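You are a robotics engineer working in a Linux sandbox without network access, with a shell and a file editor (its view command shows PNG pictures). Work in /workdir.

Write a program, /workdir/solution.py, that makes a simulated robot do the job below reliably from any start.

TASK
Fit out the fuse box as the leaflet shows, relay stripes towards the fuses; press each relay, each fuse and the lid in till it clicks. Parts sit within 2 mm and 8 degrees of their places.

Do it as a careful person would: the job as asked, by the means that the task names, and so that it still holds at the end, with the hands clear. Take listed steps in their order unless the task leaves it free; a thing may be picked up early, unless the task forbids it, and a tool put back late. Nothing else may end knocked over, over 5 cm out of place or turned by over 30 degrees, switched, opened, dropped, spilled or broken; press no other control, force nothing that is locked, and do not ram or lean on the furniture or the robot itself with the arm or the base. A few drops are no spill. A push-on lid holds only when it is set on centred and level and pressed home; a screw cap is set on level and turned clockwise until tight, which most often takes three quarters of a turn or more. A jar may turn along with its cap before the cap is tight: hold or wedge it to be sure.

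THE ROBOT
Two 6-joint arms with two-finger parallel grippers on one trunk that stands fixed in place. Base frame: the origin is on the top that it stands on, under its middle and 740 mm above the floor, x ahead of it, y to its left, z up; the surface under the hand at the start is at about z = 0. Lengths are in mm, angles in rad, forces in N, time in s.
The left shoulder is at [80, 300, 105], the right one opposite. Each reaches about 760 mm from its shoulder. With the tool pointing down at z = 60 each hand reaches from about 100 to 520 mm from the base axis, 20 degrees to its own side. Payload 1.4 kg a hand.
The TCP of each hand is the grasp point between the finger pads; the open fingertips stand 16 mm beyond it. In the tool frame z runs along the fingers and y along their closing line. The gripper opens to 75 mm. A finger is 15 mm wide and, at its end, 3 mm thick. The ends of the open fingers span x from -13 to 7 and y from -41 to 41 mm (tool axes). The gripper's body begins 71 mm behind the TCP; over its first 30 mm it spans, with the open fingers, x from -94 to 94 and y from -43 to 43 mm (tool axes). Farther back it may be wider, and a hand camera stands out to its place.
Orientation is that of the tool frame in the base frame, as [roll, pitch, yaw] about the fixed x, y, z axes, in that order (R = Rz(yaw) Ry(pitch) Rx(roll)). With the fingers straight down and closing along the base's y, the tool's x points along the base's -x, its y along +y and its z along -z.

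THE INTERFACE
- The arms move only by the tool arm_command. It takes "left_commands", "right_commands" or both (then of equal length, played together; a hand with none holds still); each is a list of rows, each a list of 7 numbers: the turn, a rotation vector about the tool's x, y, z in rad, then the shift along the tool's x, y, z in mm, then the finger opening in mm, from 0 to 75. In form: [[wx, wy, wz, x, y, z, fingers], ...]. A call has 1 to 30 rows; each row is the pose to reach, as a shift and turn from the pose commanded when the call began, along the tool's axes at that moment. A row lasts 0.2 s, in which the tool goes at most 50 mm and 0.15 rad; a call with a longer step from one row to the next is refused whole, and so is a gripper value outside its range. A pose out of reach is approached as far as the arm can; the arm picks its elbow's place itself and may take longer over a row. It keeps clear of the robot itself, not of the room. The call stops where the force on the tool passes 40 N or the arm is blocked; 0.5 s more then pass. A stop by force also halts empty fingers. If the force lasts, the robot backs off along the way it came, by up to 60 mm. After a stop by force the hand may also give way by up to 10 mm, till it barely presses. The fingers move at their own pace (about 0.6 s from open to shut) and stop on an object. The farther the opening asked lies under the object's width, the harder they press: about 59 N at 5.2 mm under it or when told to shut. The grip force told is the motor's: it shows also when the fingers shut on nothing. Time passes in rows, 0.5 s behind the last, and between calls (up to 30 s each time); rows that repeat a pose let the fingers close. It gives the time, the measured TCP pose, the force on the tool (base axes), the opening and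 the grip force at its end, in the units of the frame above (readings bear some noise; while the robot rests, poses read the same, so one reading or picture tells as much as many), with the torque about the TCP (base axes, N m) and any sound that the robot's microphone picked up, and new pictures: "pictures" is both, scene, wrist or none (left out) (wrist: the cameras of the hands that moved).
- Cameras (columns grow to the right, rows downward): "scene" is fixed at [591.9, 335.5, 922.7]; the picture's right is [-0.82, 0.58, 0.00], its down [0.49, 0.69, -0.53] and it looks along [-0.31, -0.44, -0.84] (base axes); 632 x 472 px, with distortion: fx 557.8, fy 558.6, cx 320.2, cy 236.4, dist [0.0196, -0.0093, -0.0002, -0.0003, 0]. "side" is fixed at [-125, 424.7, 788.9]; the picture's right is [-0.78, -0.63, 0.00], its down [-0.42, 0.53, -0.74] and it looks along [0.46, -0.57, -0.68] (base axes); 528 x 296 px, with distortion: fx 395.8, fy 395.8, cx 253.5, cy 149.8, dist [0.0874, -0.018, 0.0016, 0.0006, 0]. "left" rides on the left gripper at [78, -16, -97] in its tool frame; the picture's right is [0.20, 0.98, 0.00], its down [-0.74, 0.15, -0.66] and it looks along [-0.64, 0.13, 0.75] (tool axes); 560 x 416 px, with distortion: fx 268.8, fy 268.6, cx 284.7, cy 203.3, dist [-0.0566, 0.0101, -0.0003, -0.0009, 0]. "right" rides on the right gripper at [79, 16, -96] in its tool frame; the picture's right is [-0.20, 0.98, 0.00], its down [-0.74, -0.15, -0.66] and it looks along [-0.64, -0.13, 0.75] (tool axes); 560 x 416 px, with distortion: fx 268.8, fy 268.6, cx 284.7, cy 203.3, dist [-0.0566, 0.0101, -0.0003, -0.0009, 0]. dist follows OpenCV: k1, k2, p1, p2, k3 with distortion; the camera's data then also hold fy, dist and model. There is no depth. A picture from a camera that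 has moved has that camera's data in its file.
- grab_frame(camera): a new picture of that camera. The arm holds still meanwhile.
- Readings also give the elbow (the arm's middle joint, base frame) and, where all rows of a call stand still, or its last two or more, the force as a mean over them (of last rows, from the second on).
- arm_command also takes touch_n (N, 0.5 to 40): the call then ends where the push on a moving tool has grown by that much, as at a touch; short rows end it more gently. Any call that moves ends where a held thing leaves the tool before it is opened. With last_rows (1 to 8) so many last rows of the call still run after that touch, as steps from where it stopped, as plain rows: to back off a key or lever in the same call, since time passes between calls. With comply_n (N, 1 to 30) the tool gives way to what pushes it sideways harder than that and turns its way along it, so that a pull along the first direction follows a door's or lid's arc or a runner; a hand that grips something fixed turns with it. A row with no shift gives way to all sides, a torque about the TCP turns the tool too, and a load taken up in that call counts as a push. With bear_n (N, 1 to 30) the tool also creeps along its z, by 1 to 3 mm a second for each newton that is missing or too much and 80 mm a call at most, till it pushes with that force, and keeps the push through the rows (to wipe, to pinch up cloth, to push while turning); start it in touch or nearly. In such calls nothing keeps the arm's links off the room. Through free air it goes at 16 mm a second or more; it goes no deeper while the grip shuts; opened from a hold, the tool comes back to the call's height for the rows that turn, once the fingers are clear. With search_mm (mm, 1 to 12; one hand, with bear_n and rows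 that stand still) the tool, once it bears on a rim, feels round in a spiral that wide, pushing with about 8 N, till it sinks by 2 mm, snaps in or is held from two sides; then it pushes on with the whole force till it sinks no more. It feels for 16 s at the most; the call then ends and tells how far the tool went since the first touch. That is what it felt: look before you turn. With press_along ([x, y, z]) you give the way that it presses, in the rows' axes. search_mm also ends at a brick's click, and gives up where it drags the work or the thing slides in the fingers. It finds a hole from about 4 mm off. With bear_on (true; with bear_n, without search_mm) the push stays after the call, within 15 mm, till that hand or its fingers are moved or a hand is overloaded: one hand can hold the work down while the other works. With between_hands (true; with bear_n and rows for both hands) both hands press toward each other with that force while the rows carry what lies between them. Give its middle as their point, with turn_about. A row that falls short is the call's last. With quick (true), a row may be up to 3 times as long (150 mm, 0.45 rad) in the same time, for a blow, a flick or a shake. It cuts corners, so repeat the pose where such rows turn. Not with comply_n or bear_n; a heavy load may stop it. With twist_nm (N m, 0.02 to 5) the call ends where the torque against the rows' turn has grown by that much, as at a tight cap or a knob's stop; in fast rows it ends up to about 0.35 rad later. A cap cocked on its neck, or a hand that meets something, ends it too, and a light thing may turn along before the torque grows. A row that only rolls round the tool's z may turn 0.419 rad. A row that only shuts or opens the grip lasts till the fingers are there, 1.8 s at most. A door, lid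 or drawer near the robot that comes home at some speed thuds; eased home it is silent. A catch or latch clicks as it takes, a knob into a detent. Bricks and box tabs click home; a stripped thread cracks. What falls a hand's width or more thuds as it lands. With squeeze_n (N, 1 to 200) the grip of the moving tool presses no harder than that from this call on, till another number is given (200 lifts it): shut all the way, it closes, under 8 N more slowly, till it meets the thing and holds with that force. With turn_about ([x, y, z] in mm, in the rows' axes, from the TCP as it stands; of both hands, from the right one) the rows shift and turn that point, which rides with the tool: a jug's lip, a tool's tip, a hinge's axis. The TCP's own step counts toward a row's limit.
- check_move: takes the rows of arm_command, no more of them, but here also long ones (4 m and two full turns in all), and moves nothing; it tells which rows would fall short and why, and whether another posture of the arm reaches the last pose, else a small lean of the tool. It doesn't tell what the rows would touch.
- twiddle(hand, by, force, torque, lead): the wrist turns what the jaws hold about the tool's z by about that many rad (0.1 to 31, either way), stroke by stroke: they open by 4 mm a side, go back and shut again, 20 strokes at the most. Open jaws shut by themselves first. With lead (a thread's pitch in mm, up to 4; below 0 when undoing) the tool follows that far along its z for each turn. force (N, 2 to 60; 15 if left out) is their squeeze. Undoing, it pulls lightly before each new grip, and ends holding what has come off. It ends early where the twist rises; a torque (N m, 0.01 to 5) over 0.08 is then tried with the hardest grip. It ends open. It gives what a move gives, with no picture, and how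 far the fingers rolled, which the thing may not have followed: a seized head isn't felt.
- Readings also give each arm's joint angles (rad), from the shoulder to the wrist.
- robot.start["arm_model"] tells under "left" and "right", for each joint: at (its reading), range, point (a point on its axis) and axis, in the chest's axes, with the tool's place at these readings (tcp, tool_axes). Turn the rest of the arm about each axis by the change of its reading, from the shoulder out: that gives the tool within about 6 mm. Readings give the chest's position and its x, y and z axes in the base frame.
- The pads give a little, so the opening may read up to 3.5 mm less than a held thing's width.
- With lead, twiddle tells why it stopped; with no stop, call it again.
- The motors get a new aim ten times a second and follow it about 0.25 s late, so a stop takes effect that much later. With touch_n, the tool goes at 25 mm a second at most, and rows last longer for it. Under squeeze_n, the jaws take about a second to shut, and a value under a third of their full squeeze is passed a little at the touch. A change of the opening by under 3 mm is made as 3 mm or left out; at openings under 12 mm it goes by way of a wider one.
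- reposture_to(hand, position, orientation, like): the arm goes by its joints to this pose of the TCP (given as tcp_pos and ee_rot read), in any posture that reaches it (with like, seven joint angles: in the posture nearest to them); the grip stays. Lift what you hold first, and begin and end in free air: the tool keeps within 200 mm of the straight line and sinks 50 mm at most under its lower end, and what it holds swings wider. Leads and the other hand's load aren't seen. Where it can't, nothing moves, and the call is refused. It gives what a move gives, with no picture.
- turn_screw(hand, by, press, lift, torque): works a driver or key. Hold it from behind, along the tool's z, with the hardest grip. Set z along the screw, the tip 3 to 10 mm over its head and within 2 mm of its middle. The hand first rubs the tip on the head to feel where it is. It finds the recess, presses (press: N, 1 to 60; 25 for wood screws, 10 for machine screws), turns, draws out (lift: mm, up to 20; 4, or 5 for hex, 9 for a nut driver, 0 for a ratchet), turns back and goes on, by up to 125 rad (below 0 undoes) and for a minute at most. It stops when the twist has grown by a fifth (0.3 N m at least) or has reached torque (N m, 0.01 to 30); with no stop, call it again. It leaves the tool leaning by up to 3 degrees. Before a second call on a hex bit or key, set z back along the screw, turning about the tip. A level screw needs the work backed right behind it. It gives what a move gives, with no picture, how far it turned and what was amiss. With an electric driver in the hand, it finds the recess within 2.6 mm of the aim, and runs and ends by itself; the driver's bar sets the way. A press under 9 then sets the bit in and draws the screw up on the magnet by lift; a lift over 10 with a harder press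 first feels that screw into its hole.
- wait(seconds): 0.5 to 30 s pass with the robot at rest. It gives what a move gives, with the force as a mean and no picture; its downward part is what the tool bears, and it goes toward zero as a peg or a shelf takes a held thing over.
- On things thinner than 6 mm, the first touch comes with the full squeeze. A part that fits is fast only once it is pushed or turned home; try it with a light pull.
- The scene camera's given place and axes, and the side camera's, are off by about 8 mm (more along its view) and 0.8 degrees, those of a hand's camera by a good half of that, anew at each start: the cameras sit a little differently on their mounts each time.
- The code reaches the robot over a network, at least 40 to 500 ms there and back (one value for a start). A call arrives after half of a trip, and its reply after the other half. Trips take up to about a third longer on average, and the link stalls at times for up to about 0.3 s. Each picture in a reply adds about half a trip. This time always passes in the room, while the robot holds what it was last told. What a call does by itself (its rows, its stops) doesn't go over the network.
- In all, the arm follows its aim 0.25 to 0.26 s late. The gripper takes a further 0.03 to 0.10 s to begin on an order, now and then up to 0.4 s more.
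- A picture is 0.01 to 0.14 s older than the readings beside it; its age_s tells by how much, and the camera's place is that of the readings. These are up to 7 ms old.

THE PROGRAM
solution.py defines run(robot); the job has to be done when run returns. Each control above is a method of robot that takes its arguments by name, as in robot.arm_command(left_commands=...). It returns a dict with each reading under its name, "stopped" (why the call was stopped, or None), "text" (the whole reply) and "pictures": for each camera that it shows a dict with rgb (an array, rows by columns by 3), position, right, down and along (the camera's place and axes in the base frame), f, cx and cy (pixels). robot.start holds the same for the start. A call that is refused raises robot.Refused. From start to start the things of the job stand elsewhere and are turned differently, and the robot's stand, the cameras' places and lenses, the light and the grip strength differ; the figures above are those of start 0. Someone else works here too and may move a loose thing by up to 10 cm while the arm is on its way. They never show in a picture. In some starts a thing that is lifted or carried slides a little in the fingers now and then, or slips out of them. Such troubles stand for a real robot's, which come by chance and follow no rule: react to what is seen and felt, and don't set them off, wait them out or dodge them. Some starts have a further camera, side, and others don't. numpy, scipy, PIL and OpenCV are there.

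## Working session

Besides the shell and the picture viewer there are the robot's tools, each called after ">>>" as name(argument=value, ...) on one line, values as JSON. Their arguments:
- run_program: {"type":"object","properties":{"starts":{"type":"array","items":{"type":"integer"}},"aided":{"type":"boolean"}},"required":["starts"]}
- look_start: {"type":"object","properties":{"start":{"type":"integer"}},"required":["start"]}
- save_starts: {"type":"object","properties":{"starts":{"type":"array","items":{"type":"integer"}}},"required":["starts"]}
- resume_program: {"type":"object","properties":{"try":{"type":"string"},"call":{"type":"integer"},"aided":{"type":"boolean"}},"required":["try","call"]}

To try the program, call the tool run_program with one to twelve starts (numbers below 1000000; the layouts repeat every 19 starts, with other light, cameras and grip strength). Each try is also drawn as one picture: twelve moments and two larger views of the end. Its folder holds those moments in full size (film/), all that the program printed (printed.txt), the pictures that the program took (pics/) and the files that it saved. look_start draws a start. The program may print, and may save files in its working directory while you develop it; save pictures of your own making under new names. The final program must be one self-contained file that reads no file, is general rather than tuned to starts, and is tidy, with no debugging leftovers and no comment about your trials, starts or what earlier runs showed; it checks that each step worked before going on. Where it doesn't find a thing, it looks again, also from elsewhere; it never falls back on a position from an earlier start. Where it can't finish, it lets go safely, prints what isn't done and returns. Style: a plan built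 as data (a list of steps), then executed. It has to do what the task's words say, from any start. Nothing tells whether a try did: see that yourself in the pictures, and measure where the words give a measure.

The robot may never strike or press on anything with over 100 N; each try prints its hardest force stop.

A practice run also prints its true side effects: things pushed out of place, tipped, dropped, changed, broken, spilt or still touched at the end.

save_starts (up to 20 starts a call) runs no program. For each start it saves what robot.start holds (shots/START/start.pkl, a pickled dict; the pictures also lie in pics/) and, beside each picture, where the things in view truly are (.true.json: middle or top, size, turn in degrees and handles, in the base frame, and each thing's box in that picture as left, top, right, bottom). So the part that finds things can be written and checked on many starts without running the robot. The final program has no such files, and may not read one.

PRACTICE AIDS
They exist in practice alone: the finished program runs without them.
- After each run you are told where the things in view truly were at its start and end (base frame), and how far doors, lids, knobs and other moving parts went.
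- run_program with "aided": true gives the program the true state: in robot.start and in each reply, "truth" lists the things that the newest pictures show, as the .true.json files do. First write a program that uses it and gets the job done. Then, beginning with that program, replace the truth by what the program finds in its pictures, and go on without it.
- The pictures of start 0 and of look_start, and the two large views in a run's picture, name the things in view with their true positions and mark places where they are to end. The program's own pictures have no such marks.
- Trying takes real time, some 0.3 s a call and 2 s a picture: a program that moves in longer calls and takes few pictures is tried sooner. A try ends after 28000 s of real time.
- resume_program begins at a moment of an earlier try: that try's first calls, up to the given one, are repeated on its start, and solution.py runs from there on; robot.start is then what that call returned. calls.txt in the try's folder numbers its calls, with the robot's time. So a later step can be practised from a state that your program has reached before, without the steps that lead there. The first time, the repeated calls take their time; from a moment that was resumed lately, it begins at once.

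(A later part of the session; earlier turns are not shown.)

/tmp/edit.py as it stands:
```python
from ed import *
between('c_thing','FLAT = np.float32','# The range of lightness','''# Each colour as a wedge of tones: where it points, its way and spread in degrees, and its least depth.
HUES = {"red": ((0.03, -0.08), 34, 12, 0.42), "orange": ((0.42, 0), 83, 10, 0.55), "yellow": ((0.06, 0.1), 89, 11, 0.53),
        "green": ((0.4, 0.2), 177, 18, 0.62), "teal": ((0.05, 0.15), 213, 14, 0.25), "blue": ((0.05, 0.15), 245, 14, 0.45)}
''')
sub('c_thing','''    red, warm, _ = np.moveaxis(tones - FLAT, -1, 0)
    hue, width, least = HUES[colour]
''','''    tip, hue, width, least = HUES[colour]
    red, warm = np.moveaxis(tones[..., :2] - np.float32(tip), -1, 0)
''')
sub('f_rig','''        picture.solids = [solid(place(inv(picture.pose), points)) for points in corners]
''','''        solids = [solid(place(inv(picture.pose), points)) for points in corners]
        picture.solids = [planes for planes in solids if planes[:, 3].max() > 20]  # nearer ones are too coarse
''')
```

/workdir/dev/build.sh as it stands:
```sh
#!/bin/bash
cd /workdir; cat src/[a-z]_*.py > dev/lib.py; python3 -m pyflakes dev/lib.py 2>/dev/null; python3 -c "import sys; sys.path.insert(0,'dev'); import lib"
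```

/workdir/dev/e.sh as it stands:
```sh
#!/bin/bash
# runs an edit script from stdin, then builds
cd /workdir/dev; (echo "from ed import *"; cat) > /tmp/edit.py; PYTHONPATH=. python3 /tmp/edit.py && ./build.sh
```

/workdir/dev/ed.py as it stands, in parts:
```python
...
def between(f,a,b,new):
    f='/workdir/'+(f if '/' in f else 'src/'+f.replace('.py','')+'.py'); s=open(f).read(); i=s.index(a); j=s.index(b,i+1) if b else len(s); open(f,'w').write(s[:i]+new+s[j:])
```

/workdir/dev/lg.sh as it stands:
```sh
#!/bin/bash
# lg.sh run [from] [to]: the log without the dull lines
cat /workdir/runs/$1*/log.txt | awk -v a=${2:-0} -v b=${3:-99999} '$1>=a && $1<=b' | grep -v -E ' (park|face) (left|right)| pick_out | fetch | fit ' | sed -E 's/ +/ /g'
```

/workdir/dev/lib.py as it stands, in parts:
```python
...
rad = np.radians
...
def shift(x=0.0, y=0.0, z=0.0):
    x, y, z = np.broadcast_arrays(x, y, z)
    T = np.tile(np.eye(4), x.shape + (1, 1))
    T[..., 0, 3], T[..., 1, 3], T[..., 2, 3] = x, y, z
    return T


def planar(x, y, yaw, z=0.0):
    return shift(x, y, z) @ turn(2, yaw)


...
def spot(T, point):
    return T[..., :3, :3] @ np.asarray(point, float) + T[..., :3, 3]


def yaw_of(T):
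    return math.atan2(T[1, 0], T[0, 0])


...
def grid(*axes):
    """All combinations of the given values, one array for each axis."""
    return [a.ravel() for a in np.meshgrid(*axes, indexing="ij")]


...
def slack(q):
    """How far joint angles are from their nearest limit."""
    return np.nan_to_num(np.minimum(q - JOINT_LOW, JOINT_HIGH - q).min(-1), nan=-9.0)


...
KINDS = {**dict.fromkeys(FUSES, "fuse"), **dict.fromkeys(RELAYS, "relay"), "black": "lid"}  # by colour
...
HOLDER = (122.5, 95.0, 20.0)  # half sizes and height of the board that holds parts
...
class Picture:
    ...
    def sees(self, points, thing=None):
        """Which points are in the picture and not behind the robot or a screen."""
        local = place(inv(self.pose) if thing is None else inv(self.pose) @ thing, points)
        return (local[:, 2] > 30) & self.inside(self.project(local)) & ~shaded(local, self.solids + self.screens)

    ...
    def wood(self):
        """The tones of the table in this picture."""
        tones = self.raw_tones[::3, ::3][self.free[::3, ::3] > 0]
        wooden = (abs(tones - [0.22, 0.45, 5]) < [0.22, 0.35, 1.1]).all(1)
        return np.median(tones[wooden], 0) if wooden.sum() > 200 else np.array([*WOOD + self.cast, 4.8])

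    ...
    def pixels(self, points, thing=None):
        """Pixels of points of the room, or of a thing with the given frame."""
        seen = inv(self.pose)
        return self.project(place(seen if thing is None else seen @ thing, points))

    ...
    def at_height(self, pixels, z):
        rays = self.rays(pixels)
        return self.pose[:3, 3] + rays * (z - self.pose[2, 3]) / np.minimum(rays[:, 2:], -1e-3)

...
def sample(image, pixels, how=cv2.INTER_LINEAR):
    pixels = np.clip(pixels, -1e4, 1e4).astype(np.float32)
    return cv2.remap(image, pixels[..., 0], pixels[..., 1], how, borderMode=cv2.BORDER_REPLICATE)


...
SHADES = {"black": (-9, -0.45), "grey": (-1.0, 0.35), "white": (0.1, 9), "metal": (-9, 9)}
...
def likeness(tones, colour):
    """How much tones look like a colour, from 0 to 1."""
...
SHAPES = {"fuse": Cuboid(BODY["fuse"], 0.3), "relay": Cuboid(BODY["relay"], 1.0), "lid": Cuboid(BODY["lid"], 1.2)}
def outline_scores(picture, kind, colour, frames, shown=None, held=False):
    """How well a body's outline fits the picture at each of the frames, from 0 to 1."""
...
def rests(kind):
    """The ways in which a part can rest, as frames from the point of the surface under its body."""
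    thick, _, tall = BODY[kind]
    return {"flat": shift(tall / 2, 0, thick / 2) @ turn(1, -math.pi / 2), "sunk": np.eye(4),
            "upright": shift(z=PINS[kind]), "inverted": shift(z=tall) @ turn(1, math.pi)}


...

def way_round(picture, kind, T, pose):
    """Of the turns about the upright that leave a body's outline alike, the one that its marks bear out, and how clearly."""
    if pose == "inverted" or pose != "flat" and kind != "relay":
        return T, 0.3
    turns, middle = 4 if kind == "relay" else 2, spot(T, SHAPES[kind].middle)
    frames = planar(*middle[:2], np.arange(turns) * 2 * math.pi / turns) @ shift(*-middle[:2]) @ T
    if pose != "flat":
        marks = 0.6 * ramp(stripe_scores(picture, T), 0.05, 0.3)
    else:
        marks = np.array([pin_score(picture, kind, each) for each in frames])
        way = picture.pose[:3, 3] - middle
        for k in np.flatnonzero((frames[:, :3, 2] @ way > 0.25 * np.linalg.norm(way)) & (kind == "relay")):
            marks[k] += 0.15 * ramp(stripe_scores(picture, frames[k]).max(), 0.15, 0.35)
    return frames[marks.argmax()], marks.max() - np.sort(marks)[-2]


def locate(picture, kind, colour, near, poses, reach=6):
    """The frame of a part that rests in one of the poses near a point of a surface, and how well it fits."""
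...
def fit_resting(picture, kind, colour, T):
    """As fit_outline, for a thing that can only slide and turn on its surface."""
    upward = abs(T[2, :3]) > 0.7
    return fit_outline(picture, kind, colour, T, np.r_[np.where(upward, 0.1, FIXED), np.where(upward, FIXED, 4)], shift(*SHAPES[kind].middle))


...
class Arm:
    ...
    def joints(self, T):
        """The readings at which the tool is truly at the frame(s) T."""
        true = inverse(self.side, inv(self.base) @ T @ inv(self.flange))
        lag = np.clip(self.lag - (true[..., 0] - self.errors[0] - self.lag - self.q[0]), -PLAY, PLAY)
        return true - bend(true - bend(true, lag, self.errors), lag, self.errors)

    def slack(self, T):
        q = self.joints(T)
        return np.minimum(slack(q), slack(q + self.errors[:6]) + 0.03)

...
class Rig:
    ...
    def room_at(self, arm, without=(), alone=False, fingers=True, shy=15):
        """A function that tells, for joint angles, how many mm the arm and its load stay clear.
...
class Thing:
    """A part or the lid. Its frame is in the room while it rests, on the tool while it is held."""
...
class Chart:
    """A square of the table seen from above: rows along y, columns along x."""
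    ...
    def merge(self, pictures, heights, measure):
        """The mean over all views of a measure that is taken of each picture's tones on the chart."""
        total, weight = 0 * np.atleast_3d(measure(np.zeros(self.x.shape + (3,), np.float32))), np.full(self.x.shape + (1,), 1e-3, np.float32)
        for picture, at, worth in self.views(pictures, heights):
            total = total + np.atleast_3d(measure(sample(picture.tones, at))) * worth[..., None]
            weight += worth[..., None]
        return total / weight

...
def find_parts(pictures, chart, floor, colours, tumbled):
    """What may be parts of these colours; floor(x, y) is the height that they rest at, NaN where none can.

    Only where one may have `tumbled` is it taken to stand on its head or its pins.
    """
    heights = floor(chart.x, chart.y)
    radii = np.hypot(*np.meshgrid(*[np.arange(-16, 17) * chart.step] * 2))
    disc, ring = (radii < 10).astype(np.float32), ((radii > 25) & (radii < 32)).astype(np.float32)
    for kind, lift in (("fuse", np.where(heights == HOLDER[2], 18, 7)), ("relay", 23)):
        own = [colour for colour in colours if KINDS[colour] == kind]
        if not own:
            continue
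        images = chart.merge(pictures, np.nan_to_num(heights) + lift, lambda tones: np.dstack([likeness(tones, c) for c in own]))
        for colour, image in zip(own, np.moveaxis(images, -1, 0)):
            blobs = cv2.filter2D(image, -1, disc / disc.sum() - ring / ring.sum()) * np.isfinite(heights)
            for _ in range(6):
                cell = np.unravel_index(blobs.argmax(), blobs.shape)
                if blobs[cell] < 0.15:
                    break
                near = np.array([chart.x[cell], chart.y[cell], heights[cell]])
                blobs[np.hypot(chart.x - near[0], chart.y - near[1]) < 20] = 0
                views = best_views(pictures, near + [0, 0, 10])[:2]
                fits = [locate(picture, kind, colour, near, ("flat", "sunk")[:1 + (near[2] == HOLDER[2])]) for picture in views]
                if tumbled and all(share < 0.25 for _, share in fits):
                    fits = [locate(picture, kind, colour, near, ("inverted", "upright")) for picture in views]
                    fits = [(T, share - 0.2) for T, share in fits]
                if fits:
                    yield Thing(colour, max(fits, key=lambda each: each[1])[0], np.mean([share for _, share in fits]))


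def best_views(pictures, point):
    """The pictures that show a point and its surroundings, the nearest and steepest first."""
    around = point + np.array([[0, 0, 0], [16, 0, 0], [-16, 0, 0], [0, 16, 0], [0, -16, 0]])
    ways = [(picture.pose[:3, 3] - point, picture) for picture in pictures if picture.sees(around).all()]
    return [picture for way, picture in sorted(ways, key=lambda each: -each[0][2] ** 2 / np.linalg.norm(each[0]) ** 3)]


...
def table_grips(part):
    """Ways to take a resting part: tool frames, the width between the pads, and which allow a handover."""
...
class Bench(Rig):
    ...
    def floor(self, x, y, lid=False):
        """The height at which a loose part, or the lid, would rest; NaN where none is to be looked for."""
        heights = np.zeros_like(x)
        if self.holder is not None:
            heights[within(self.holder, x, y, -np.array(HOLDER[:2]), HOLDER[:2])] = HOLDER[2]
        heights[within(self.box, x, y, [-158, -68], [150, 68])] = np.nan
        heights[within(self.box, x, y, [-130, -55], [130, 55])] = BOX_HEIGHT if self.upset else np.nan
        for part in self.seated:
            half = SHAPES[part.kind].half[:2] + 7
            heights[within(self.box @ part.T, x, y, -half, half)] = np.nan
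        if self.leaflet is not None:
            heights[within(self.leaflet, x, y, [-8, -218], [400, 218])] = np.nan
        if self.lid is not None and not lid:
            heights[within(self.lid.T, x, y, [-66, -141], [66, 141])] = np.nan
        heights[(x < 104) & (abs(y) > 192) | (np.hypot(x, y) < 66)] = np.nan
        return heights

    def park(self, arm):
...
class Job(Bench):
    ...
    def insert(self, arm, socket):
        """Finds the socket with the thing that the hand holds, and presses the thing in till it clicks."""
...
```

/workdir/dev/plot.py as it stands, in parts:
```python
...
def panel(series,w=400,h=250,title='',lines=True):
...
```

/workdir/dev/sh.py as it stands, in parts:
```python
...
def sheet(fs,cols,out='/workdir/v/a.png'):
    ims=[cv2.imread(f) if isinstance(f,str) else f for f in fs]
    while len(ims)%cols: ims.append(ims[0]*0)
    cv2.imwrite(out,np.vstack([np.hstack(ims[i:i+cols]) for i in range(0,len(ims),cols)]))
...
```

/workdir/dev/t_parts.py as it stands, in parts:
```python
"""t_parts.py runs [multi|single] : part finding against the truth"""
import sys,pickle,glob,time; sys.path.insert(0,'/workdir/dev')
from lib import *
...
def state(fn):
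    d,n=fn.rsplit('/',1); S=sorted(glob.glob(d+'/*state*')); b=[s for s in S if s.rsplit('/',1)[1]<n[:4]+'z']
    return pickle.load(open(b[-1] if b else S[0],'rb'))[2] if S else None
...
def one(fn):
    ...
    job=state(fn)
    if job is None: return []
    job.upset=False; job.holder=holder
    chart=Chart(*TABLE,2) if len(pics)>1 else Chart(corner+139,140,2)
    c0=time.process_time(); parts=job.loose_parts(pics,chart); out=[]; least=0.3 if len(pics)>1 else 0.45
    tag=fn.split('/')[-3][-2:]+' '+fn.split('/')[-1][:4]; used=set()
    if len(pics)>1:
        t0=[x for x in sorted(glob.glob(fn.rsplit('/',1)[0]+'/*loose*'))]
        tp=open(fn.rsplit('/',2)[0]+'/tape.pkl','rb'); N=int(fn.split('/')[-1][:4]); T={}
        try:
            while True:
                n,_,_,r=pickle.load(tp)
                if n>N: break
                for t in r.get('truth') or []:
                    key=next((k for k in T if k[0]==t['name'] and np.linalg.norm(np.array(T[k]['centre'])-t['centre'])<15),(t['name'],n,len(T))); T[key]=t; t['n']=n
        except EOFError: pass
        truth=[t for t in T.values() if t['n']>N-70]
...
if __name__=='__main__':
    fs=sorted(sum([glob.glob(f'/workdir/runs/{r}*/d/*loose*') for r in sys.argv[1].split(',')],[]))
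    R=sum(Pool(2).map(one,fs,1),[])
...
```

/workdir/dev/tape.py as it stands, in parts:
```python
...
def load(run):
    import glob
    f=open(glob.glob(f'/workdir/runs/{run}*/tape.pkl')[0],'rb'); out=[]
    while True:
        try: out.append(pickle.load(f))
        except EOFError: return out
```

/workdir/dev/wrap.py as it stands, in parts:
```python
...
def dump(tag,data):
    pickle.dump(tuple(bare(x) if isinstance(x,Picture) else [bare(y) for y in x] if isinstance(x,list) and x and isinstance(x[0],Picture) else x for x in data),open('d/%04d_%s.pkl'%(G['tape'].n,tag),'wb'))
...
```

View /workdir/v/a.png

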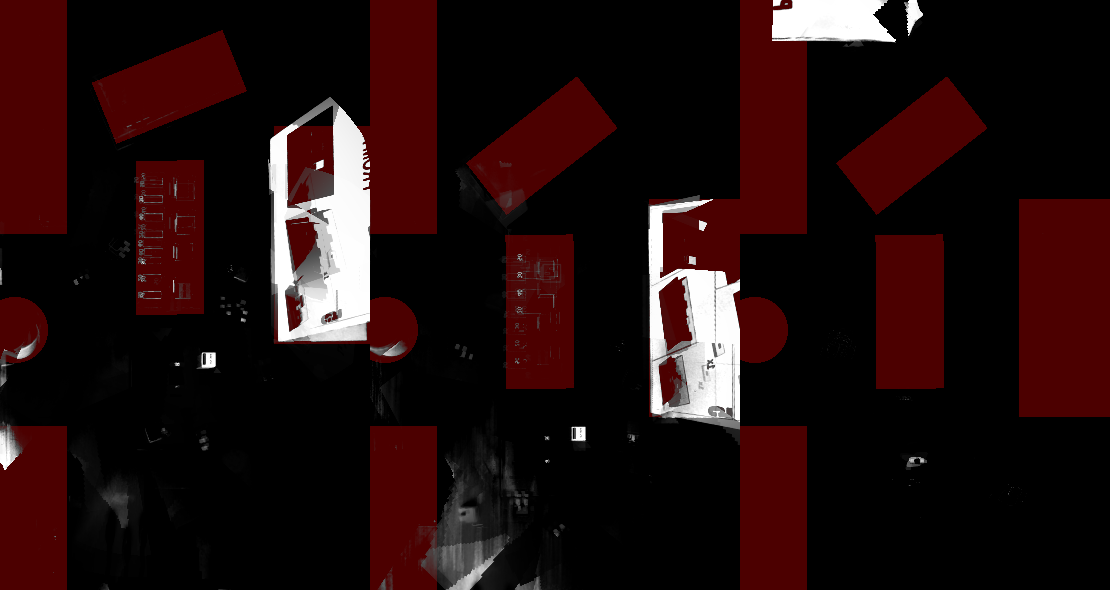

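View /workdir/v/b.png

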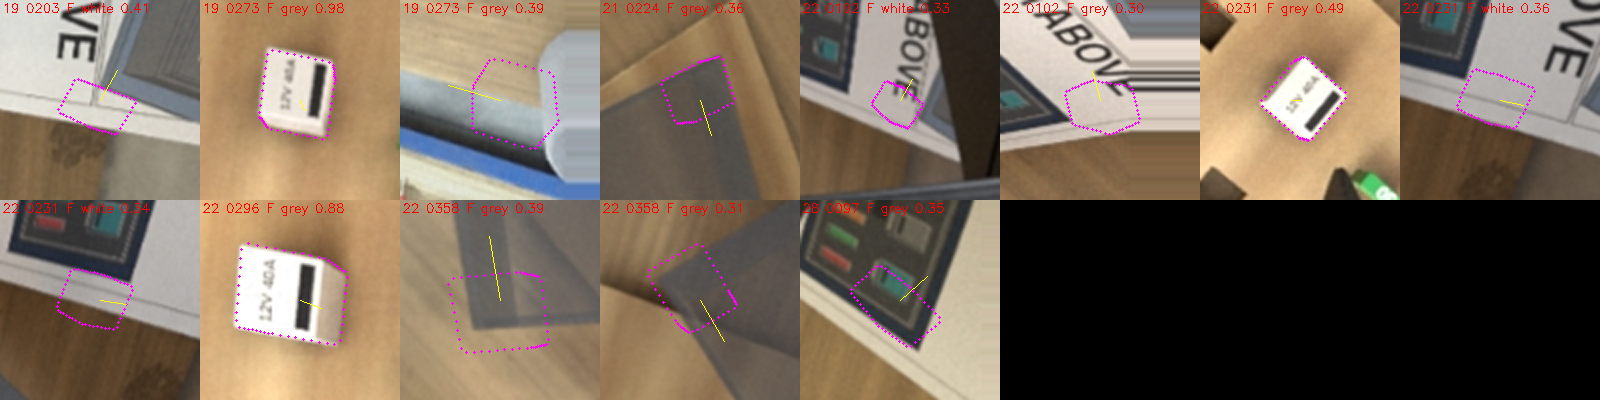

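```bash
cd /workdir; cat > dev/t_gw.py <<'E'
import sys,pickle,glob,time; sys.path.insert(0,'/workdir/dev')
from lib import *
import lib,wrap,sh,plot
R=[]
if len(sys.argv)>1:
  for fn in sorted(sum([glob.glob(f'/workdir/runs/{r}*/d/*loose*') for r in sys.argv[1].split(',')],[])):
    pics,corner,found,holder,box,truth=pickle.load(open(fn,'rb'))
    tp=open(fn.rsplit('/',2)[0]+'/tape.pkl','rb'); N=int(fn.split('/')[-1][:4]); T=list(truth or [])
    if len(pics)>1:
        try:
            while True:
                n,_,_,r=pickle.load(tp)
                if n>N: break
                if n>N-70: T+=r.get('truth') or []
        except EOFError: pass
    for c,F,f in found:
        if c not in('grey','white') or f<0.4: continue
        t=[t for t in T if t['name'].count(' ')==1 and t['name'].split()[0] in('grey','white') and np.linalg.norm(np.array(t['centre'])-spot(F,[0,0,7]))<12]
        if not t: continue
        m=spot(F,SHAPES['relay'].middle)
        for p in best_views(pics,m):
            way=p.pose[:3,3]-m
            if way[2]<0.55*np.linalg.norm(way): continue
            top=m+np.stack(grid(np.linspace(-9,9,7),np.linspace(-9,9,7),[13.5]),-1)
            a=np.linspace(0,6.28,40); ring=m*[1,1,0]+np.c_[45*np.cos(a),45*np.sin(a),0*a+20*(m[2]>25)]
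            v=p.sees(ring)
            if v.sum()<10 or not p.sees(top).all(): continue
            L=np.percentile(sample(p.raw_tones,p.pixels(top)[None])[0,:,2],70); G=np.percentile(sample(p.raw_tones,p.pixels(ring[v])[None])[0,:,2],60)
            mean=np.log((((p.rgb/255.)**2.2).mean())**(1/2.2)*255+12)
            R.append((fn.split('/')[-3],p.hand,t[0]['name'].split()[0],m[2]>25,L,p.wood[2],G,mean,len(pics)>1))
  pickle.dump(R,open('/tmp/gw.pkl','wb'))
R=pickle.load(open('/tmp/gw.pkl','rb')); runs=sorted({r[0] for r in R}); print(runs)
ims=[]
for name,f in (('abs',lambda r:r[4]),('wood',lambda r:r[4]-r[5]),('ring',lambda r:r[4]-r[6]),('mean',lambda r:r[4]-r[7])):
    S=[]
    for c in('grey','white'):
      for h in (0,1):
        own=[r for r in R if r[2]==c and r[3]==h]; S.append((np.array([runs.index(r[0])+0.25*(r[1]=='right')+0.1*h for r in own]),np.array([f(r) for r in own])))
    ims.append(plot.panel(S,700,330,name,False))
plot.sheet(ims,2)
E
python3 dev/t_gw.py 029,030,031,032
```

```text
['029_start0', '029_start1', '029_start3', '029_start4', '030_start14', '030_start18', '031_start1', '031_start4', '032_start19', '032_start21', '032_start22', '032_start24', '032_start25', '032_start26', '032_start27', '032_start28']
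```

View /workdir/v/a.png

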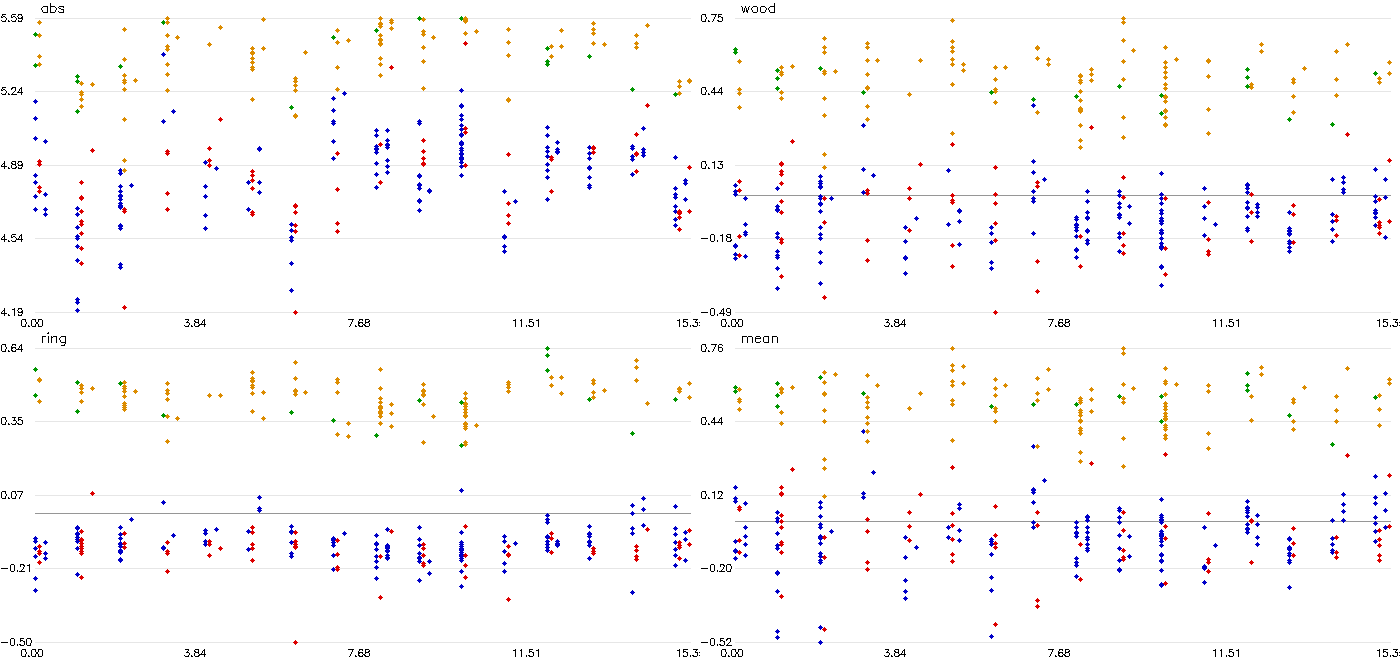

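```bash
cd /workdir; cat src/b_facts.py; grep -n '"metal"\|SHADES\|"grey"\|"white"\|"black"' src/*.py | cut -c1-170
```

```text
# ------------------------------------------------------ the job and its things

FUSES = ("red", "yellow", "green", "blue", "yellow", "orange", "green", "red")  # from the red tab
RELAYS = ("grey", "white", "grey", "teal")
KINDS = {**dict.fromkeys(FUSES, "fuse"), **dict.fromkeys(RELAYS, "relay"), "black": "lid"}  # by colour

# The box's frame lies in the middle of its top, x away from the red tab, y towards the relays.
BOX_HEIGHT = 50.0
SOCKETS = {"fuse": [shift((i - 3.5) * 31, -27) for i in range(8)],
           "relay": [shift((i - 1.5) * 62, 30) for i in range(4)],
           "lid": [planar(0, 0, math.pi / 2, 38)]}
OUTLINE = {"fuse": (5.95, 16.25), "relay": (15.7, 15.8)}  # half sizes of the printed frames

# A thing's frame lies under its body, z towards its head, a relay's stripe at -y; when it is
# seated, that is its socket's frame. The lid's body is its handle, which is black.
BODY = {"fuse": (8.6, 29.0, 22.0), "relay": (28.0, 28.0, 26.0), "lid": (14.0, 70.0, 14.0)}
PINS = {"fuse": 12.0, "relay": 11.0, "lid": 48.0}  # how far the thing reaches below its body
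STROKE = {"fuse": 12.0, "relay": 11.0, "lid": 10.0}  # from the first touch to the seat
PLAYS = {"fuse": (0.5, 0.8), "relay": (0.55, 0.55), "lid": (2.0, 2.0)}  # how far off it still goes in
DROOP = {"fuse": 0.0, "relay": 0.0, "lid": 5.0}  # of an arm that carries it
LID_TOP = 57.0  # while it waits on its board

HOLDER = (122.5, 95.0, 20.0)  # half sizes and height of the board that holds parts
SLOTS = {"fuse": [(x, y, 13, 1.8) for x in (-92, -29.3) for y in (-67.5, -22.5, 22.5, 67.5)],
         "relay": [(x, y, 11, 10.3) for x in (32, 92) for y in (-31.7, 31.7)]}


class Trouble(Exception):
    """A step did not go as it should."""
src/b_facts.py:6:RELAYS = ("grey", "white", "grey", "teal")
src/b_facts.py:7:KINDS = {**dict.fromkeys(FUSES, "fuse"), **dict.fromkeys(RELAYS, "relay"), "black": "lid"}  # by colour
src/c_thing.py:9:SHADES = {"black": (-9, -0.45), "grey": (-1.0, 0.35), "white": (0.1, 9), "metal": (-9, 9)}
src/c_thing.py:18:    if colour in SHADES:
src/c_thing.py:20:        low, high = SHADES[colour]
src/c_thing.py:33:    return 0.3 + 0.7 * likeness(tones, "metal" if colour in ("grey", "white") else colour)
src/c_thing.py:75:    fits = own_likeness(inner, colour, held) * contrast * (1 - (0.3 if colour in SHADES else 0.8) * likeness(outer, colour))
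src/c_thing.py:130:    metal = likeness(on, "metal")
src/c_thing.py:131:    marks = metal * (1 - likeness(off, "metal") + ramp(np.linalg.norm(on - off, axis=1), 0.05, 0.35)) / 2
src/g_scene.py:83:        light, plain = tones[..., 2], blur(likeness(tones, "metal"), 2)
src/g_scene.py:116:    image = chart.merge(pictures, 0, lambda tones: likeness(tones, "metal") * ramp(tones[..., 2], -0.6, -0.1))[..., 0]
src/g_scene.py:125:        return ramp(dark, 0.1, 0.5) * blur(likeness(tones, "metal"), 10)
src/g_scene.py:130:    return Thing("black", shift(z=LID_TOP) @ T) if score > 0.2 else None
src/i_bench.py:253:                T, share = locate(picture, "lid", "black", lid.T[:3, 3], ["sunk"], 9) if lid else (None, 0)
src/i_bench.py:255:                    self.lid = Thing("black", T)
```

```bash
cd /workdir; dev/e.sh <<'E'
sub('c_thing','''SHADES = {"black": (-9, -0.45), "grey": (-1.0, 0.35), "white": (0.1, 9), "metal": (-9, 9)}''','''SHADES = {"black": (-9, -0.45), "grey": (-1.0, 9), "white": (-1.0, 9), "metal": (-9, 9)}''')
sub('c_thing','''def way_round(''','''def grey_or_white(pictures, T):
    """The colour of a plain relay, by how much lighter its upper face is than the wood round it."""
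    middle, ways = spot(T, SHAPES["relay"].middle), np.linspace(0, 2 * math.pi, 40)
    face = middle + np.stack(grid(*[np.linspace(-9, 9, 7)] * 2, [13]), -1)
    ring = middle + np.c_[45 * np.cos(ways), 45 * np.sin(ways), np.full(40, -13)]
    leads = []
    for picture in pictures:
        own, around = (sample(picture.tones, picture.pixels(points)[None])[0, :, 2] for points in (face, ring))
        wood = around[picture.sees(ring) & (around > -0.6)]
        leads.append(np.percentile(own, 70) - (np.percentile(wood, 60) if len(wood) > 8 else 0.05))
    return "white" if np.mean(leads) > 0.18 else "grey"


def way_round(''')
between('g_scene','    for kind, lift in ((','def best_views','''    plain = {"grey", "white"} <= set(colours)  # these two are sought as one
    for kind, lift in (("fuse", np.where(heights == HOLDER[2], 18, 7)), ("relay", 23)):
        own = [colour for colour in colours if KINDS[colour] == kind and not (plain and colour == "white")]
        if not own:
            continue
        images = chart.merge(pictures, np.nan_to_num(heights) + lift, lambda tones: np.dstack([likeness(tones, c) for c in own]))
        for colour, image in zip(own, np.moveaxis(images, -1, 0)):
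            blobs = cv2.filter2D(image, -1, disc / disc.sum() - 1.6 * ring / ring.sum()) * np.isfinite(heights)
            for _ in range(10 if colour in SHADES else 5):
                cell = np.unravel_index(blobs.argmax(), blobs.shape)
                if blobs[cell] < 0.15:
                    break
                near = np.array([chart.x[cell], chart.y[cell], heights[cell]])
                blobs[np.hypot(chart.x - near[0], chart.y - near[1]) < 20] = 0
                views = best_views(pictures, near + [0, 0, 10])[:2]
                fits = [locate(picture, kind, colour, near, ("flat", "sunk")[:1 + (near[2] == HOLDER[2])]) for picture in views]
                if tumbled and all(share < 0.25 for _, share in fits):
                    fits = [locate(picture, kind, colour, near, ("inverted", "upright")) for picture in views]
                    fits = [(T, share - 0.2) for T, share in fits]
                if fits:
                    T = max(fits, key=lambda each: each[1])[0]
                    name = grey_or_white(views, T) if plain and colour == "grey" else colour
                    yield Thing(name, T, np.mean([share for _, share in fits]))


''')
sub('i_bench','''        heights[(x < 104) & (abs(y) > 192) | (np.hypot(x, y) < 66)] = np.nan
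''','''        heights[(x < 104) & (abs(y) > 192) | (np.hypot(x, y) < 66)] = np.nan
        heights[(np.hypot(x - 60, abs(y) - 300) > 660) | (y < -570) & (not lid)] = np.nan
''')
E
export OMP_NUM_THREADS=1 OPENBLAS_NUM_THREADS=1; time python3 dev/t_parts.py 032 single c; cp v/a.png v/c.png;  cp v/b.png v/d.png
```

```text
Counter({'cpu': 171, 'ok': 146, 'miss': 13, 'false': 2}) fit pct [0.57 0.73 0.82] cpu 0.5946286755906433
real	0m51.959s
user	1m35.251s
sys	0m7.361s
```

View /workdir/v/c.png

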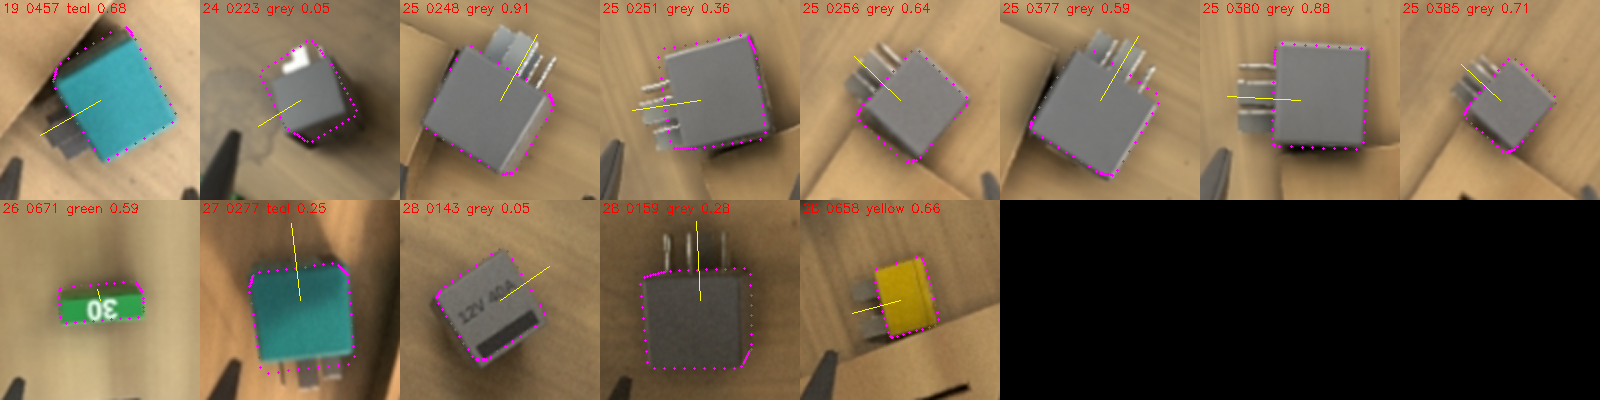

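```bash
cd /workdir; dev/e.sh <<'E'
between('g_scene','def find_parts(','def best_views','''def find_parts(pictures, chart, floor, colours, tumbled):
    """What may be parts of these colours; floor(x, y) is the height that they rest at, NaN where none can."""
    heights = floor(chart.x, chart.y)
    radii = np.hypot(*np.meshgrid(*[np.arange(-16, 17) * chart.step] * 2))
    disc, ring = (radii < 10).astype(np.float32), ((radii > 25) & (radii < 32)).astype(np.float32)
    plain = {"grey", "white"} <= set(colours)  # these two are sought as one
    for kind in ("fuse", "relay"):
        own = [colour for colour in colours if KINDS[colour] == kind and not (plain and colour == "white")]
        if not own:
            continue
        tops = top_height(kind, np.nan_to_num(heights))
        images = chart.merge(pictures, tops, lambda tones: np.dstack([likeness(tones, colour) for colour in own]))
        for colour, image in zip(own, np.moveaxis(images, -1, 0)):
            blobs = cv2.filter2D(image, -1, disc / disc.sum() - 1.6 * ring / ring.sum()) * np.isfinite(heights)
            for _ in range(10 if colour in SHADES else 5):
                cell = np.unravel_index(blobs.argmax(), blobs.shape)
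                if blobs[cell] < 0.15:
                    break
                point = np.array([chart.x[cell], chart.y[cell], tops[cell]])
                around = np.hypot(chart.x - point[0], chart.y - point[1]) < 20
                blobs[around] = 0
                views, levels = best_views(pictures, point)[:2], np.unique(heights[around & np.isfinite(heights)])
                fits = [examine(picture, colour, point, levels, floor, tumbled) for picture in views]
                if fits:
                    T = max(fits, key=lambda each: each[1])[0]
                    name = grey_or_white(views, T) if plain and colour == "grey" else colour
                    yield Thing(name, T, np.mean([share for _, share in fits]))


def top_height(kind, level):
    """How high a part that rests at a level shows most of itself."""
    return level + (23 if kind == "relay" else np.where(level == HOLDER[2], 18, 7))


def examine(picture, colour, point, levels, floor, tumbled):
    """The frame of a part that shows at a point and rests at one of the levels, and how well it fits.

    Only where one may have `tumbled` is it taken to stand on its head or its pins.
    """
    kind, fits = KINDS[colour], []
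    for level in levels:
        near = np.r_[picture.at_height(picture.pixels([point]), top_height(kind, level))[0, :2], level]
        T, share = locate(picture, kind, colour, near, ("flat", "sunk")[:1 + (level == HOLDER[2])])
        if tumbled and share < 0.25:
            T, share = locate(picture, kind, colour, near, ("inverted", "upright"))
            share -= 0.2
        floats = abs(floor(*spot(T, SHAPES[kind].middle)[:2, None])[0] - level) > 1
        fits.append((T, share * (not floats)))
    return max(fits, key=lambda each: each[1])


''')
E
export OMP_NUM_THREADS=1 OPENBLAS_NUM_THREADS=1; time python3 dev/t_parts.py 032 single c; cp v/a.png v/c.png;  cp v/b.png v/d.png
cat > /tmp/a.py <<'E'
import sys; sys.path.insert(0,'/workdir/dev')
from lib import *
import pickle,glob,t_parts,lib
np.set_printoptions(precision=2,suppress=True,linewidth=200)
for r,n,col in (('28','0143','grey'),('24','0223','grey'),('27','0277','teal'),('28','0159','grey'),('26','0671','green'),('28','0658','yellow')):
    fn=f'/workdir/runs/032_start{r}/d/{n}_loose.pkl'
    pics,corner,found,holder,box,truth=pickle.load(open(fn,'rb')); p=pics[0]
    C=min([np.array(t['centre'],float) for t in truth if col in t['name']],key=lambda c:np.linalg.norm(c[:2]-corner-140)); k=KINDS[col]
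    near=np.r_[C[:2],20*(C[2]>20)]; print(r,n,col,C,'wood',p.wood,'cast',p.cast,'tone',sample(p.tones,p.pixels([C+[0,0,10*(k=='relay')]])[None])[0,0])
    steps=np.arange(-12,12.1,1.5); x,y,yaw=grid(steps,steps,rad(np.arange(0,90 if k=='relay' else 180,6)))
    for pose in ('flat','sunk')[:1+(C[2]>20)]:
        frames=planar(near[0]+x,near[1]+y,yaw,near[2])@rests(k)[pose]; sc=outline_scores(p,k,col,frames)
        T,s=fit_resting(p,k,col,frames[sc.argmax()]); T,m=way_round(p,k,T,pose); print('  ',pose,sc.max().round(2),x[sc.argmax()],y[sc.argmax()],'share',round(s,2),'mark',round(m,2),spot(T,[0,0,7]),T[:3,2])
    job=t_parts.state(fn); job.holder=holder
    for q in find_parts(pics,Chart(corner+139,140,2),job.floor,[col],False): print('   cand',q.middle,q.T[:3,2],round(q.fit,2))
E
python3 /tmp/a.py
```

```text
Counter({'cpu': 171, 'ok': 152, 'miss': 7, 'false': 1}) fit pct [0.54 0.72 0.82] cpu 0.699418714350877
28 0143 grey [157.  37.  19.] wood [0.17 0.41 4.78] cast [0.05 0.11] tone [-0.01 -0.04 -0.01]
   flat 0.67 -4.5 0.0 share 0.74 mark 0.01 [148.97  40.79  14.  ] [ 0.86 -0.52  0.  ]
   cand [152.55  38.42  14.  ] [ 0.85 -0.52 -0.  ] 0.04
   cand [145.39  42.64  14.  ] [-0.85  0.52  0.  ] 0.33
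   cand [181.67 -40.85  14.  ] [0.71 0.71 0.  ] 0.18
   cand [154.4   48.06  14.  ] [-0.03  1.   -0.  ] 0.15
24 0223 grey [414. 241.  14.] wood [0.15 0.34 4.78] cast [0.   0.03] tone [-0.02 -0.03  0.11]
   flat 0.52 0.0 9.0 share 0.5 mark 0.21 [409.96 246.97  14.  ] [ 0.59  0.81 -0.  ]
   cand [409.41 245.25  14.  ] [-0.97  0.23 -0.  ] 0.21
   cand [475.57 106.19  14.  ] [ 0.93 -0.38 -0.  ] 0.07
   cand [317.56 280.82  14.  ] [ 0.16 -0.99  0.  ] 0.26
   cand [413.44 251.89  14.  ] [0.59 0.8  0.  ] 0.08
   cand [388.03 274.73  14.  ] [0.9  0.43 0.  ] 0.15
27 0277 teal [508. 177.  14.] wood [0.27 0.52 5.05] cast [0.1  0.12] tone [-1.   -0.53 -0.39]
   flat 0.53 0.0 -4.5 share 0.35 mark 0.08 [509.24 167.83  14.  ] [-0.28  0.96  0.  ]
   cand [508.8  172.99  14.  ] [-0.29  0.96  0.  ] 0.27
   cand [505.73 172.79  14.  ] [-0.52  0.86  0.  ] 0.15
28 0159 grey [190. 136.  14.] wood [0.19 0.43 4.75] cast [0.05 0.11] tone [ 0.01 -0.01 -0.37]
   flat 0.44 -6.0 0.0 share 0.44 mark 0.12 [190.62 135.61  14.  ] [-1.    0.01  0.  ]
   cand [182.98 136.18  14.  ] [-0.99  0.13 -0.  ] 0.3
   cand [159.47 211.9   14.  ] [ 0.31 -0.95 -0.  ] 0.02
   cand [180.29 139.62  14.  ] [-0.91  0.41  0.  ] 0.19
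26 0671 green [324. 117.  24.] wood [0.12 0.34 5.01] cast [-0.03  0.01] tone [-0.53  0.16 -0.25]
   flat 0.47 0.0 9.0 share 0.27 mark 0.0 [325.04 131.96  24.3 ] [ 0.01 -1.   -0.  ]
   sunk 0.66 0.0 1.5 share 0.53 mark 0.3 [324.69 116.28  27.  ] [-0. -0.  1.]
   cand [324.52 118.2   31.  ] [-0. -0.  1.] 0.39
   cand [333.5  121.17  31.  ] [ 0. -0.  1.] 0.21
28 0658 yellow [331.  27.   4.] wood [0.19 0.43 4.79] cast [0.05 0.11] tone [ 0.17  2.12 -0.45]
   flat 1.0 -6.0 0.0 share 0.75 mark 0.76 [328.4   26.45   4.3 ] [-0.99  0.1   0.  ]
   cand [323.96  22.58   4.3 ] [-0.99  0.13 -0.  ] 0.01
real	1m1.115s
user	1m52.515s
sys	0m8.149s
```

View /workdir/v/c.png

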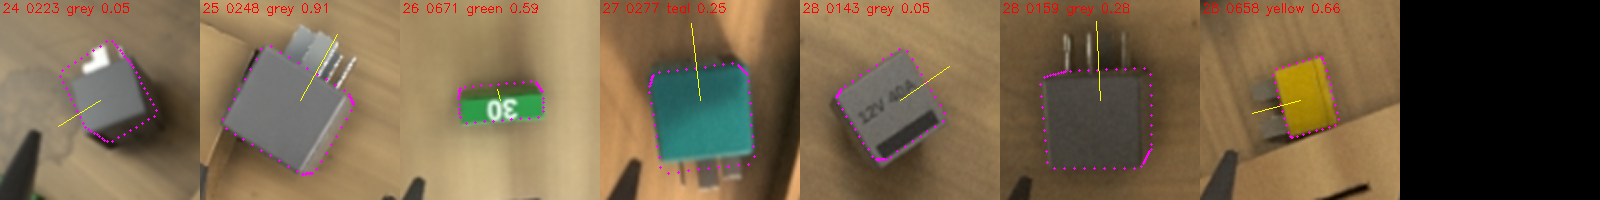

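```bash
cd /workdir; dev/e.sh <<'E'
sub('c_thing','poses, reach=6):','poses):')
sub('c_thing','np.arange(-reach, reach + 0.1, 1.5), []','np.arange(-9, 9.1, 1.5), []')
sub('i_bench','["sunk"], 9)','["sunk"])')
E
dev/lg.sh 032_start28 125 175 | grep -v 'no place' | cut -c1-165;  dev/lg.sh 032_start28 | grep -E 'TROUBLE|STEP|!!' | grep -v -E 'no place|snap' | cut -c1-165
```

```text
 127 274.4 held grey moved [-0. 0. 0. 0.3 -0.1 0.2] share 0.90 at [237.5 3.2 88.3] true grey relay [240. 8. 86.]
 127 274.4 insert right [ 0. 0. 0. -93. 30. 0.]
 127 274.4 hover right [ 0. 0. 0. -93. 30. 0.]
 129 278.4 held grey moved [ 0. -0. -0. 0.1 -0. 0.1] share 0.78 at [ 410. -128.7 122.2] true grey relay [ 409. -128. 118.]
 130 283.0 at [0.5 0.5 7.6] deg [ 0.1 -0.1 -0.1] F [-1.6 -0.8 -1. ]
 131 283.0 held grey moved [ 0. -0. -0. -1.3 -0.1 -0.9] share 0.37 at [ 410.9 -127.4 82.5] true grey relay [ 410. -129. 77.]
 131 283.0 -> [ -0. -0.3 -178. 410.5 -127.4 60.9]
 131 283.0 peck right [ -0. -0.3 -178. 410.5 -127.4 60.9] [2.2 2.2]
 132 283.0 TROUBLE a move was refused: row 1 steps farther than a row can; nothing moved
 132 283.0 recover
 134 286.8 lay_down right
 138 295.1 inspect <grey [166.5 31.7 14. ] z[ 0.9 -0.5 0. ] fit1.00>
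 143 304.7 -> <grey [156.1 37.2 24. ] z[-0. -0. 1.] fit0.60>
 143 304.7 -> <grey [156.1 37.2 24. ] z[-0. -0. 1.] fit0.60>
 144 308.9 pick <grey [156.1 37.2 24. ] z[-0. -0. 1.] fit0.60> <grip left w28 o42 ready0 s7.0>
 146 314.0 follow moved [-0. 0. -1. -1.2 -0.4 -0. ] <grey [157.3 36.9 24. ] z[-0. 0. 1.] fit0.60> true grey relay [157. 37. 19.]
 148 322.5 shut left <grey [157.3 36.9 24. ] z[-0. 0. 1.] fit0.60> [ -0. -0. 148.3 157.3 36.9 11. ] 28.00
 151 325.7 held grey moved [-0. 0. 0. 0.1 -0.1 0.1] share 0.86 at [156.6 37.9 78.6] true grey relay [156. 38. 73.]
 151 325.7 lay_down left
 156 335.5 inspect <grey [181.9 135. 14. ] z[-1. 0. 0.] fit1.00>
 163 354.3 -> <grey [186.6 136.8 14. ] z[-1. -0. 0.] fit0.57>
 163 354.3 -> <grey [186.6 136.8 14. ] z[-1. -0. 0.] fit0.57>
 165 358.2 pick <grey [186.6 136.8 14. ] z[-1. -0. 0.] fit0.57> <grip left w28 o42 ready1 s6.7>
 168 363.0 follow moved [-0.9 -0. -0. 0. -2.2 2.8] <grey [183.8 134.8 14. ] z[-1. 0. -0.] fit0.57> true grey relay [190. 136. 14.]
 170 371.7 shut left <grey [183.8 134.8 14. ] z[-1. 0. -0.] fit0.57> [ -0.4 -90. -0.4 196.8 134.7 14. ] 28.00
 173 375.0 held grey moved [ 0. -0. -0. -0.5 -0.4 -0.4] share 0.97 at [184.1 134.8 69.9] true grey relay [190. 135. 69.]
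 173 375.0 hand_over [ 0. 0. 0. -93. 30. 0.]
 173 375.0 offer [ 0. 0. 0. -93. 30. 0.]
 0 0.0 === STEP 0 find the things
 98 220.5 === STEP 1 relay 1, grey
 132 283.0 TROUBLE a move was refused: row 1 steps farther than a row can; nothing moved
 203 438.8 === STEP 2 relay 2, white
 266 582.6 === STEP 3 relay 3, grey
 326 713.1 === STEP 4 relay 4, teal
 369 809.5 === STEP 5 fuse 1, red
 421 924.0 === STEP 6 fuse 2, yellow
 453 985.1 TROUBLE the yellow fuse is no longer where it was
 501 1082.8 === STEP 7 fuse 3, green
 588 1275.9 === STEP 8 fuse 4, blue
 653 1417.1 === STEP 9 fuse 5, yellow
 734 1587.7 === STEP 10 fuse 6, orange
 799 1727.3 === STEP 11 fuse 7, green
 804 1736.5 TROUBLE the fingers can't get at the green fuse
 806 1738.6 TROUBLE the fingers can't get at the green fuse
 808 1741.4 TROUBLE the fingers can't get at the green fuse
 810 1743.8 TROUBLE the fingers can't get at the green fuse
```

```bash
cd /workdir; sed -n 128,136p runs/032_start28/calls.txt | cut -c1-400; cat > /tmp/a.py <<'E'
import sys; sys.path.insert(0,'/workdir/dev')
from lib import *
import pickle,glob,t_parts,lib
np.set_printoptions(precision=2,suppress=True,linewidth=200)
tp=open('/workdir/runs/032_start28/tape.pkl','rb')
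while True:
    n,name,kw,r=pickle.load(tp)
    if n in(129,130,131,133): print(n,name,r.get('right_joint angles'),r.get('stopped'),[k for k in r if 'reach' in k], np.array(kw.get('right_commands',[0]))[-1])
    if n>133: break
fn='/workdir/runs/032_start28/d/0804_loose.pkl'
fn=sorted(glob.glob('/workdir/runs/032_start28/d/080*_loose.pkl'))[0]
pics,corner,found,holder,box,truth=pickle.load(open(fn,'rb')); job=t_parts.state(fn)
print([(c,T[:3,3],T[:3,2]) for c,T,f in found], job.leaflet[:3,3], np.degrees(yaw_of(job.leaflet)))
cv2.imwrite('/workdir/v/a.png',pics[0].rgb[...,::-1])
part=Thing(*found[0]); job.parts=[part]
for frames,width,ready,awk in table_grips(part):
    for arm in job.arms:
        s=arm.slack(frames); s2=arm.slack(shift(z=50)@frames); ok=np.minimum(s,s2)>0.04
        print(arm.name,width,ok.sum(),np.nanmax(s).round(2),np.nanmax(np.minimum(s,s2)).round(2), job.room_at(arm,(part,),alone=True,fingers=False,shy=0)(arm.joints(frames[ok])).round() if ok.any() else '')
E
python3 /tmp/a.py; cat src/a_geo.py | sed -n 70,145p
```

```text
128 278.4 s arm_command
129 278.7 s grab_frame
130 283.0 s arm_command
131 283.3 s grab_frame
132 285.8 s arm_command
133 286.8 s reposture_to
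134 289.8 s arm_command
135 292.0 s arm_command
136 293.2 s arm_command
129 grab_frame None None [] 0
130 arm_command [0.454, 0.41, 0.0, 1.412, 1.183, 1.302, -1.187] None [] [-0.    0.01 -0.   10.53  1.28 38.79  0.  ]
131 grab_frame None None [] 0
133 arm_command [0.452, 0.426, 0.0, 1.199, 1.381, 1.302, -1.189] None [] [  0.     0.     0.   -13.13  -1.66 -46.12   0.  ]
[('green', array([574.22, 119.02,   4.3 ]), array([-0.49,  0.87,  0.  ]))] [ 526.5 -127.5    0. ] 0.0
left 29.0 7 0.99 0.88 [ -1.  -4.  -6. -13.  -9.  -6. -22.]
right 29.0 0 -9.0 -9.0 
left 34.0 7 0.94 0.82 [-16. -21. -27. -16. -20. -25. -16.]
right 34.0 0 0.28 0.03 
left 34.0 7 0.88 0.76 [-18. -22. -27. -15. -20. -26. -15.]
right 34.0 0 -0.02 -0.9 
    return T[..., :3, :3] @ np.asarray(point, float) + T[..., :3, 3]


def yaw_of(T):
    return math.atan2(T[1, 0], T[0, 0])


def gap(A, B):
    """Distance and angle between two frames."""
    d = six(inv(A) @ B)
    return np.linalg.norm(d[3:]), np.linalg.norm(d[:3])


def blend(A, B, count):
    """Frames on the straight way from A (left out) to B."""
    w = six(inv(A) @ B)[:3]
    out = []
    for t in np.arange(1, count + 1) / count:
        T = A @ frame(np.r_[w * t, 0, 0, 0])
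        T[:3, 3] = A[:3, 3] + t * (B[:3, 3] - A[:3, 3])
        out.append(T)
    return np.array(out)


def grid(*axes):
    """All combinations of the given values, one array for each axis."""
    return [a.ravel() for a in np.meshgrid(*axes, indexing="ij")]


CORNERS = np.stack(grid(*[[-1, 1]] * 3), -1)  # of a cube
DOWN = turn(1, math.pi)  # tool pointing down, closing along y


# -------------------------------------------------------------- kinematics

UPPER, FORE, FORE_BEND, WRIST, HAND, CRANK = 264.0, 252.24, 0.2402, 74.0, 166.3, 44.0
JOINT_LOW = np.array([-2.583, -1.535, 0.5, -1.535, 0.035, -2.059])
JOINT_HIGH = np.array([3.019, 2.059, 3.0, 1.535, 3.106, 2.059])


def chain(side, q):
    """Shoulder, elbow, both wrist joints and the tool; side is -1 (left) or 1."""
    q = np.moveaxis(np.asarray(q, float), -1, 0)
    shoulder = planar(60, -300 * side, side * q[0], 105) @ shift(20)
    elbow = shoulder @ turn(1, q[1]) @ shift(z=UPPER)
    pitch = elbow @ turn(1, q[2] - FORE_BEND) @ shift(z=FORE)
    swing = pitch @ turn(1, q[3] + FORE_BEND - math.pi) @ shift(z=-WRIST)
    tool = swing @ turn(0, side * (math.pi / 2 - q[4])) @ turn(2, -side * q[5]) @ DOWN @ shift(CRANK, 0, HAND)
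    return shoulder, elbow, pitch, swing, tool


def forward(side, q):
    return chain(side, q)[-1]


def inverse(side, T):
    """Joint angles for the tool frame(s) T, NaN out of reach."""
    w = spot(T, [-CRANK, 0, -HAND]) - [60, -300 * side, 105]
    azimuth = np.arctan2(w[..., 1], w[..., 0])
    M = turn(2, -azimuth) @ T @ DOWN
    swing = -np.arcsin(np.clip(M[..., 1, 2], -1, 1))
    pitch = np.arctan2(M[..., 0, 2], M[..., 2, 2]) + math.pi
    roll = np.arctan2(M[..., 1, 0], M[..., 1, 1])
    r = np.hypot(w[..., 0], w[..., 1]) - 20 - WRIST * np.sin(pitch)
    z = w[..., 2] - WRIST * np.cos(pitch)
    c = (r * r + z * z - UPPER ** 2 - FORE ** 2) / (2 * UPPER * FORE)
    bend = np.arccos(np.where(abs(c) <= 1, c, np.nan))
    shoulder = np.arctan2(r, z) - np.arctan2(FORE * np.sin(bend), UPPER + FORE * c)
    elbow = bend + FORE_BEND
    return np.stack([side * azimuth, shoulder, elbow, pitch - shoulder - elbow,
                     math.pi / 2 - side * swing, -side * roll], -1)


def slack(q):
    """How far joint angles are from their nearest limit."""
    return np.nan_to_num(np.minimum(q - JOINT_LOW, JOINT_HIGH - q).min(-1), nan=-9.0)
```

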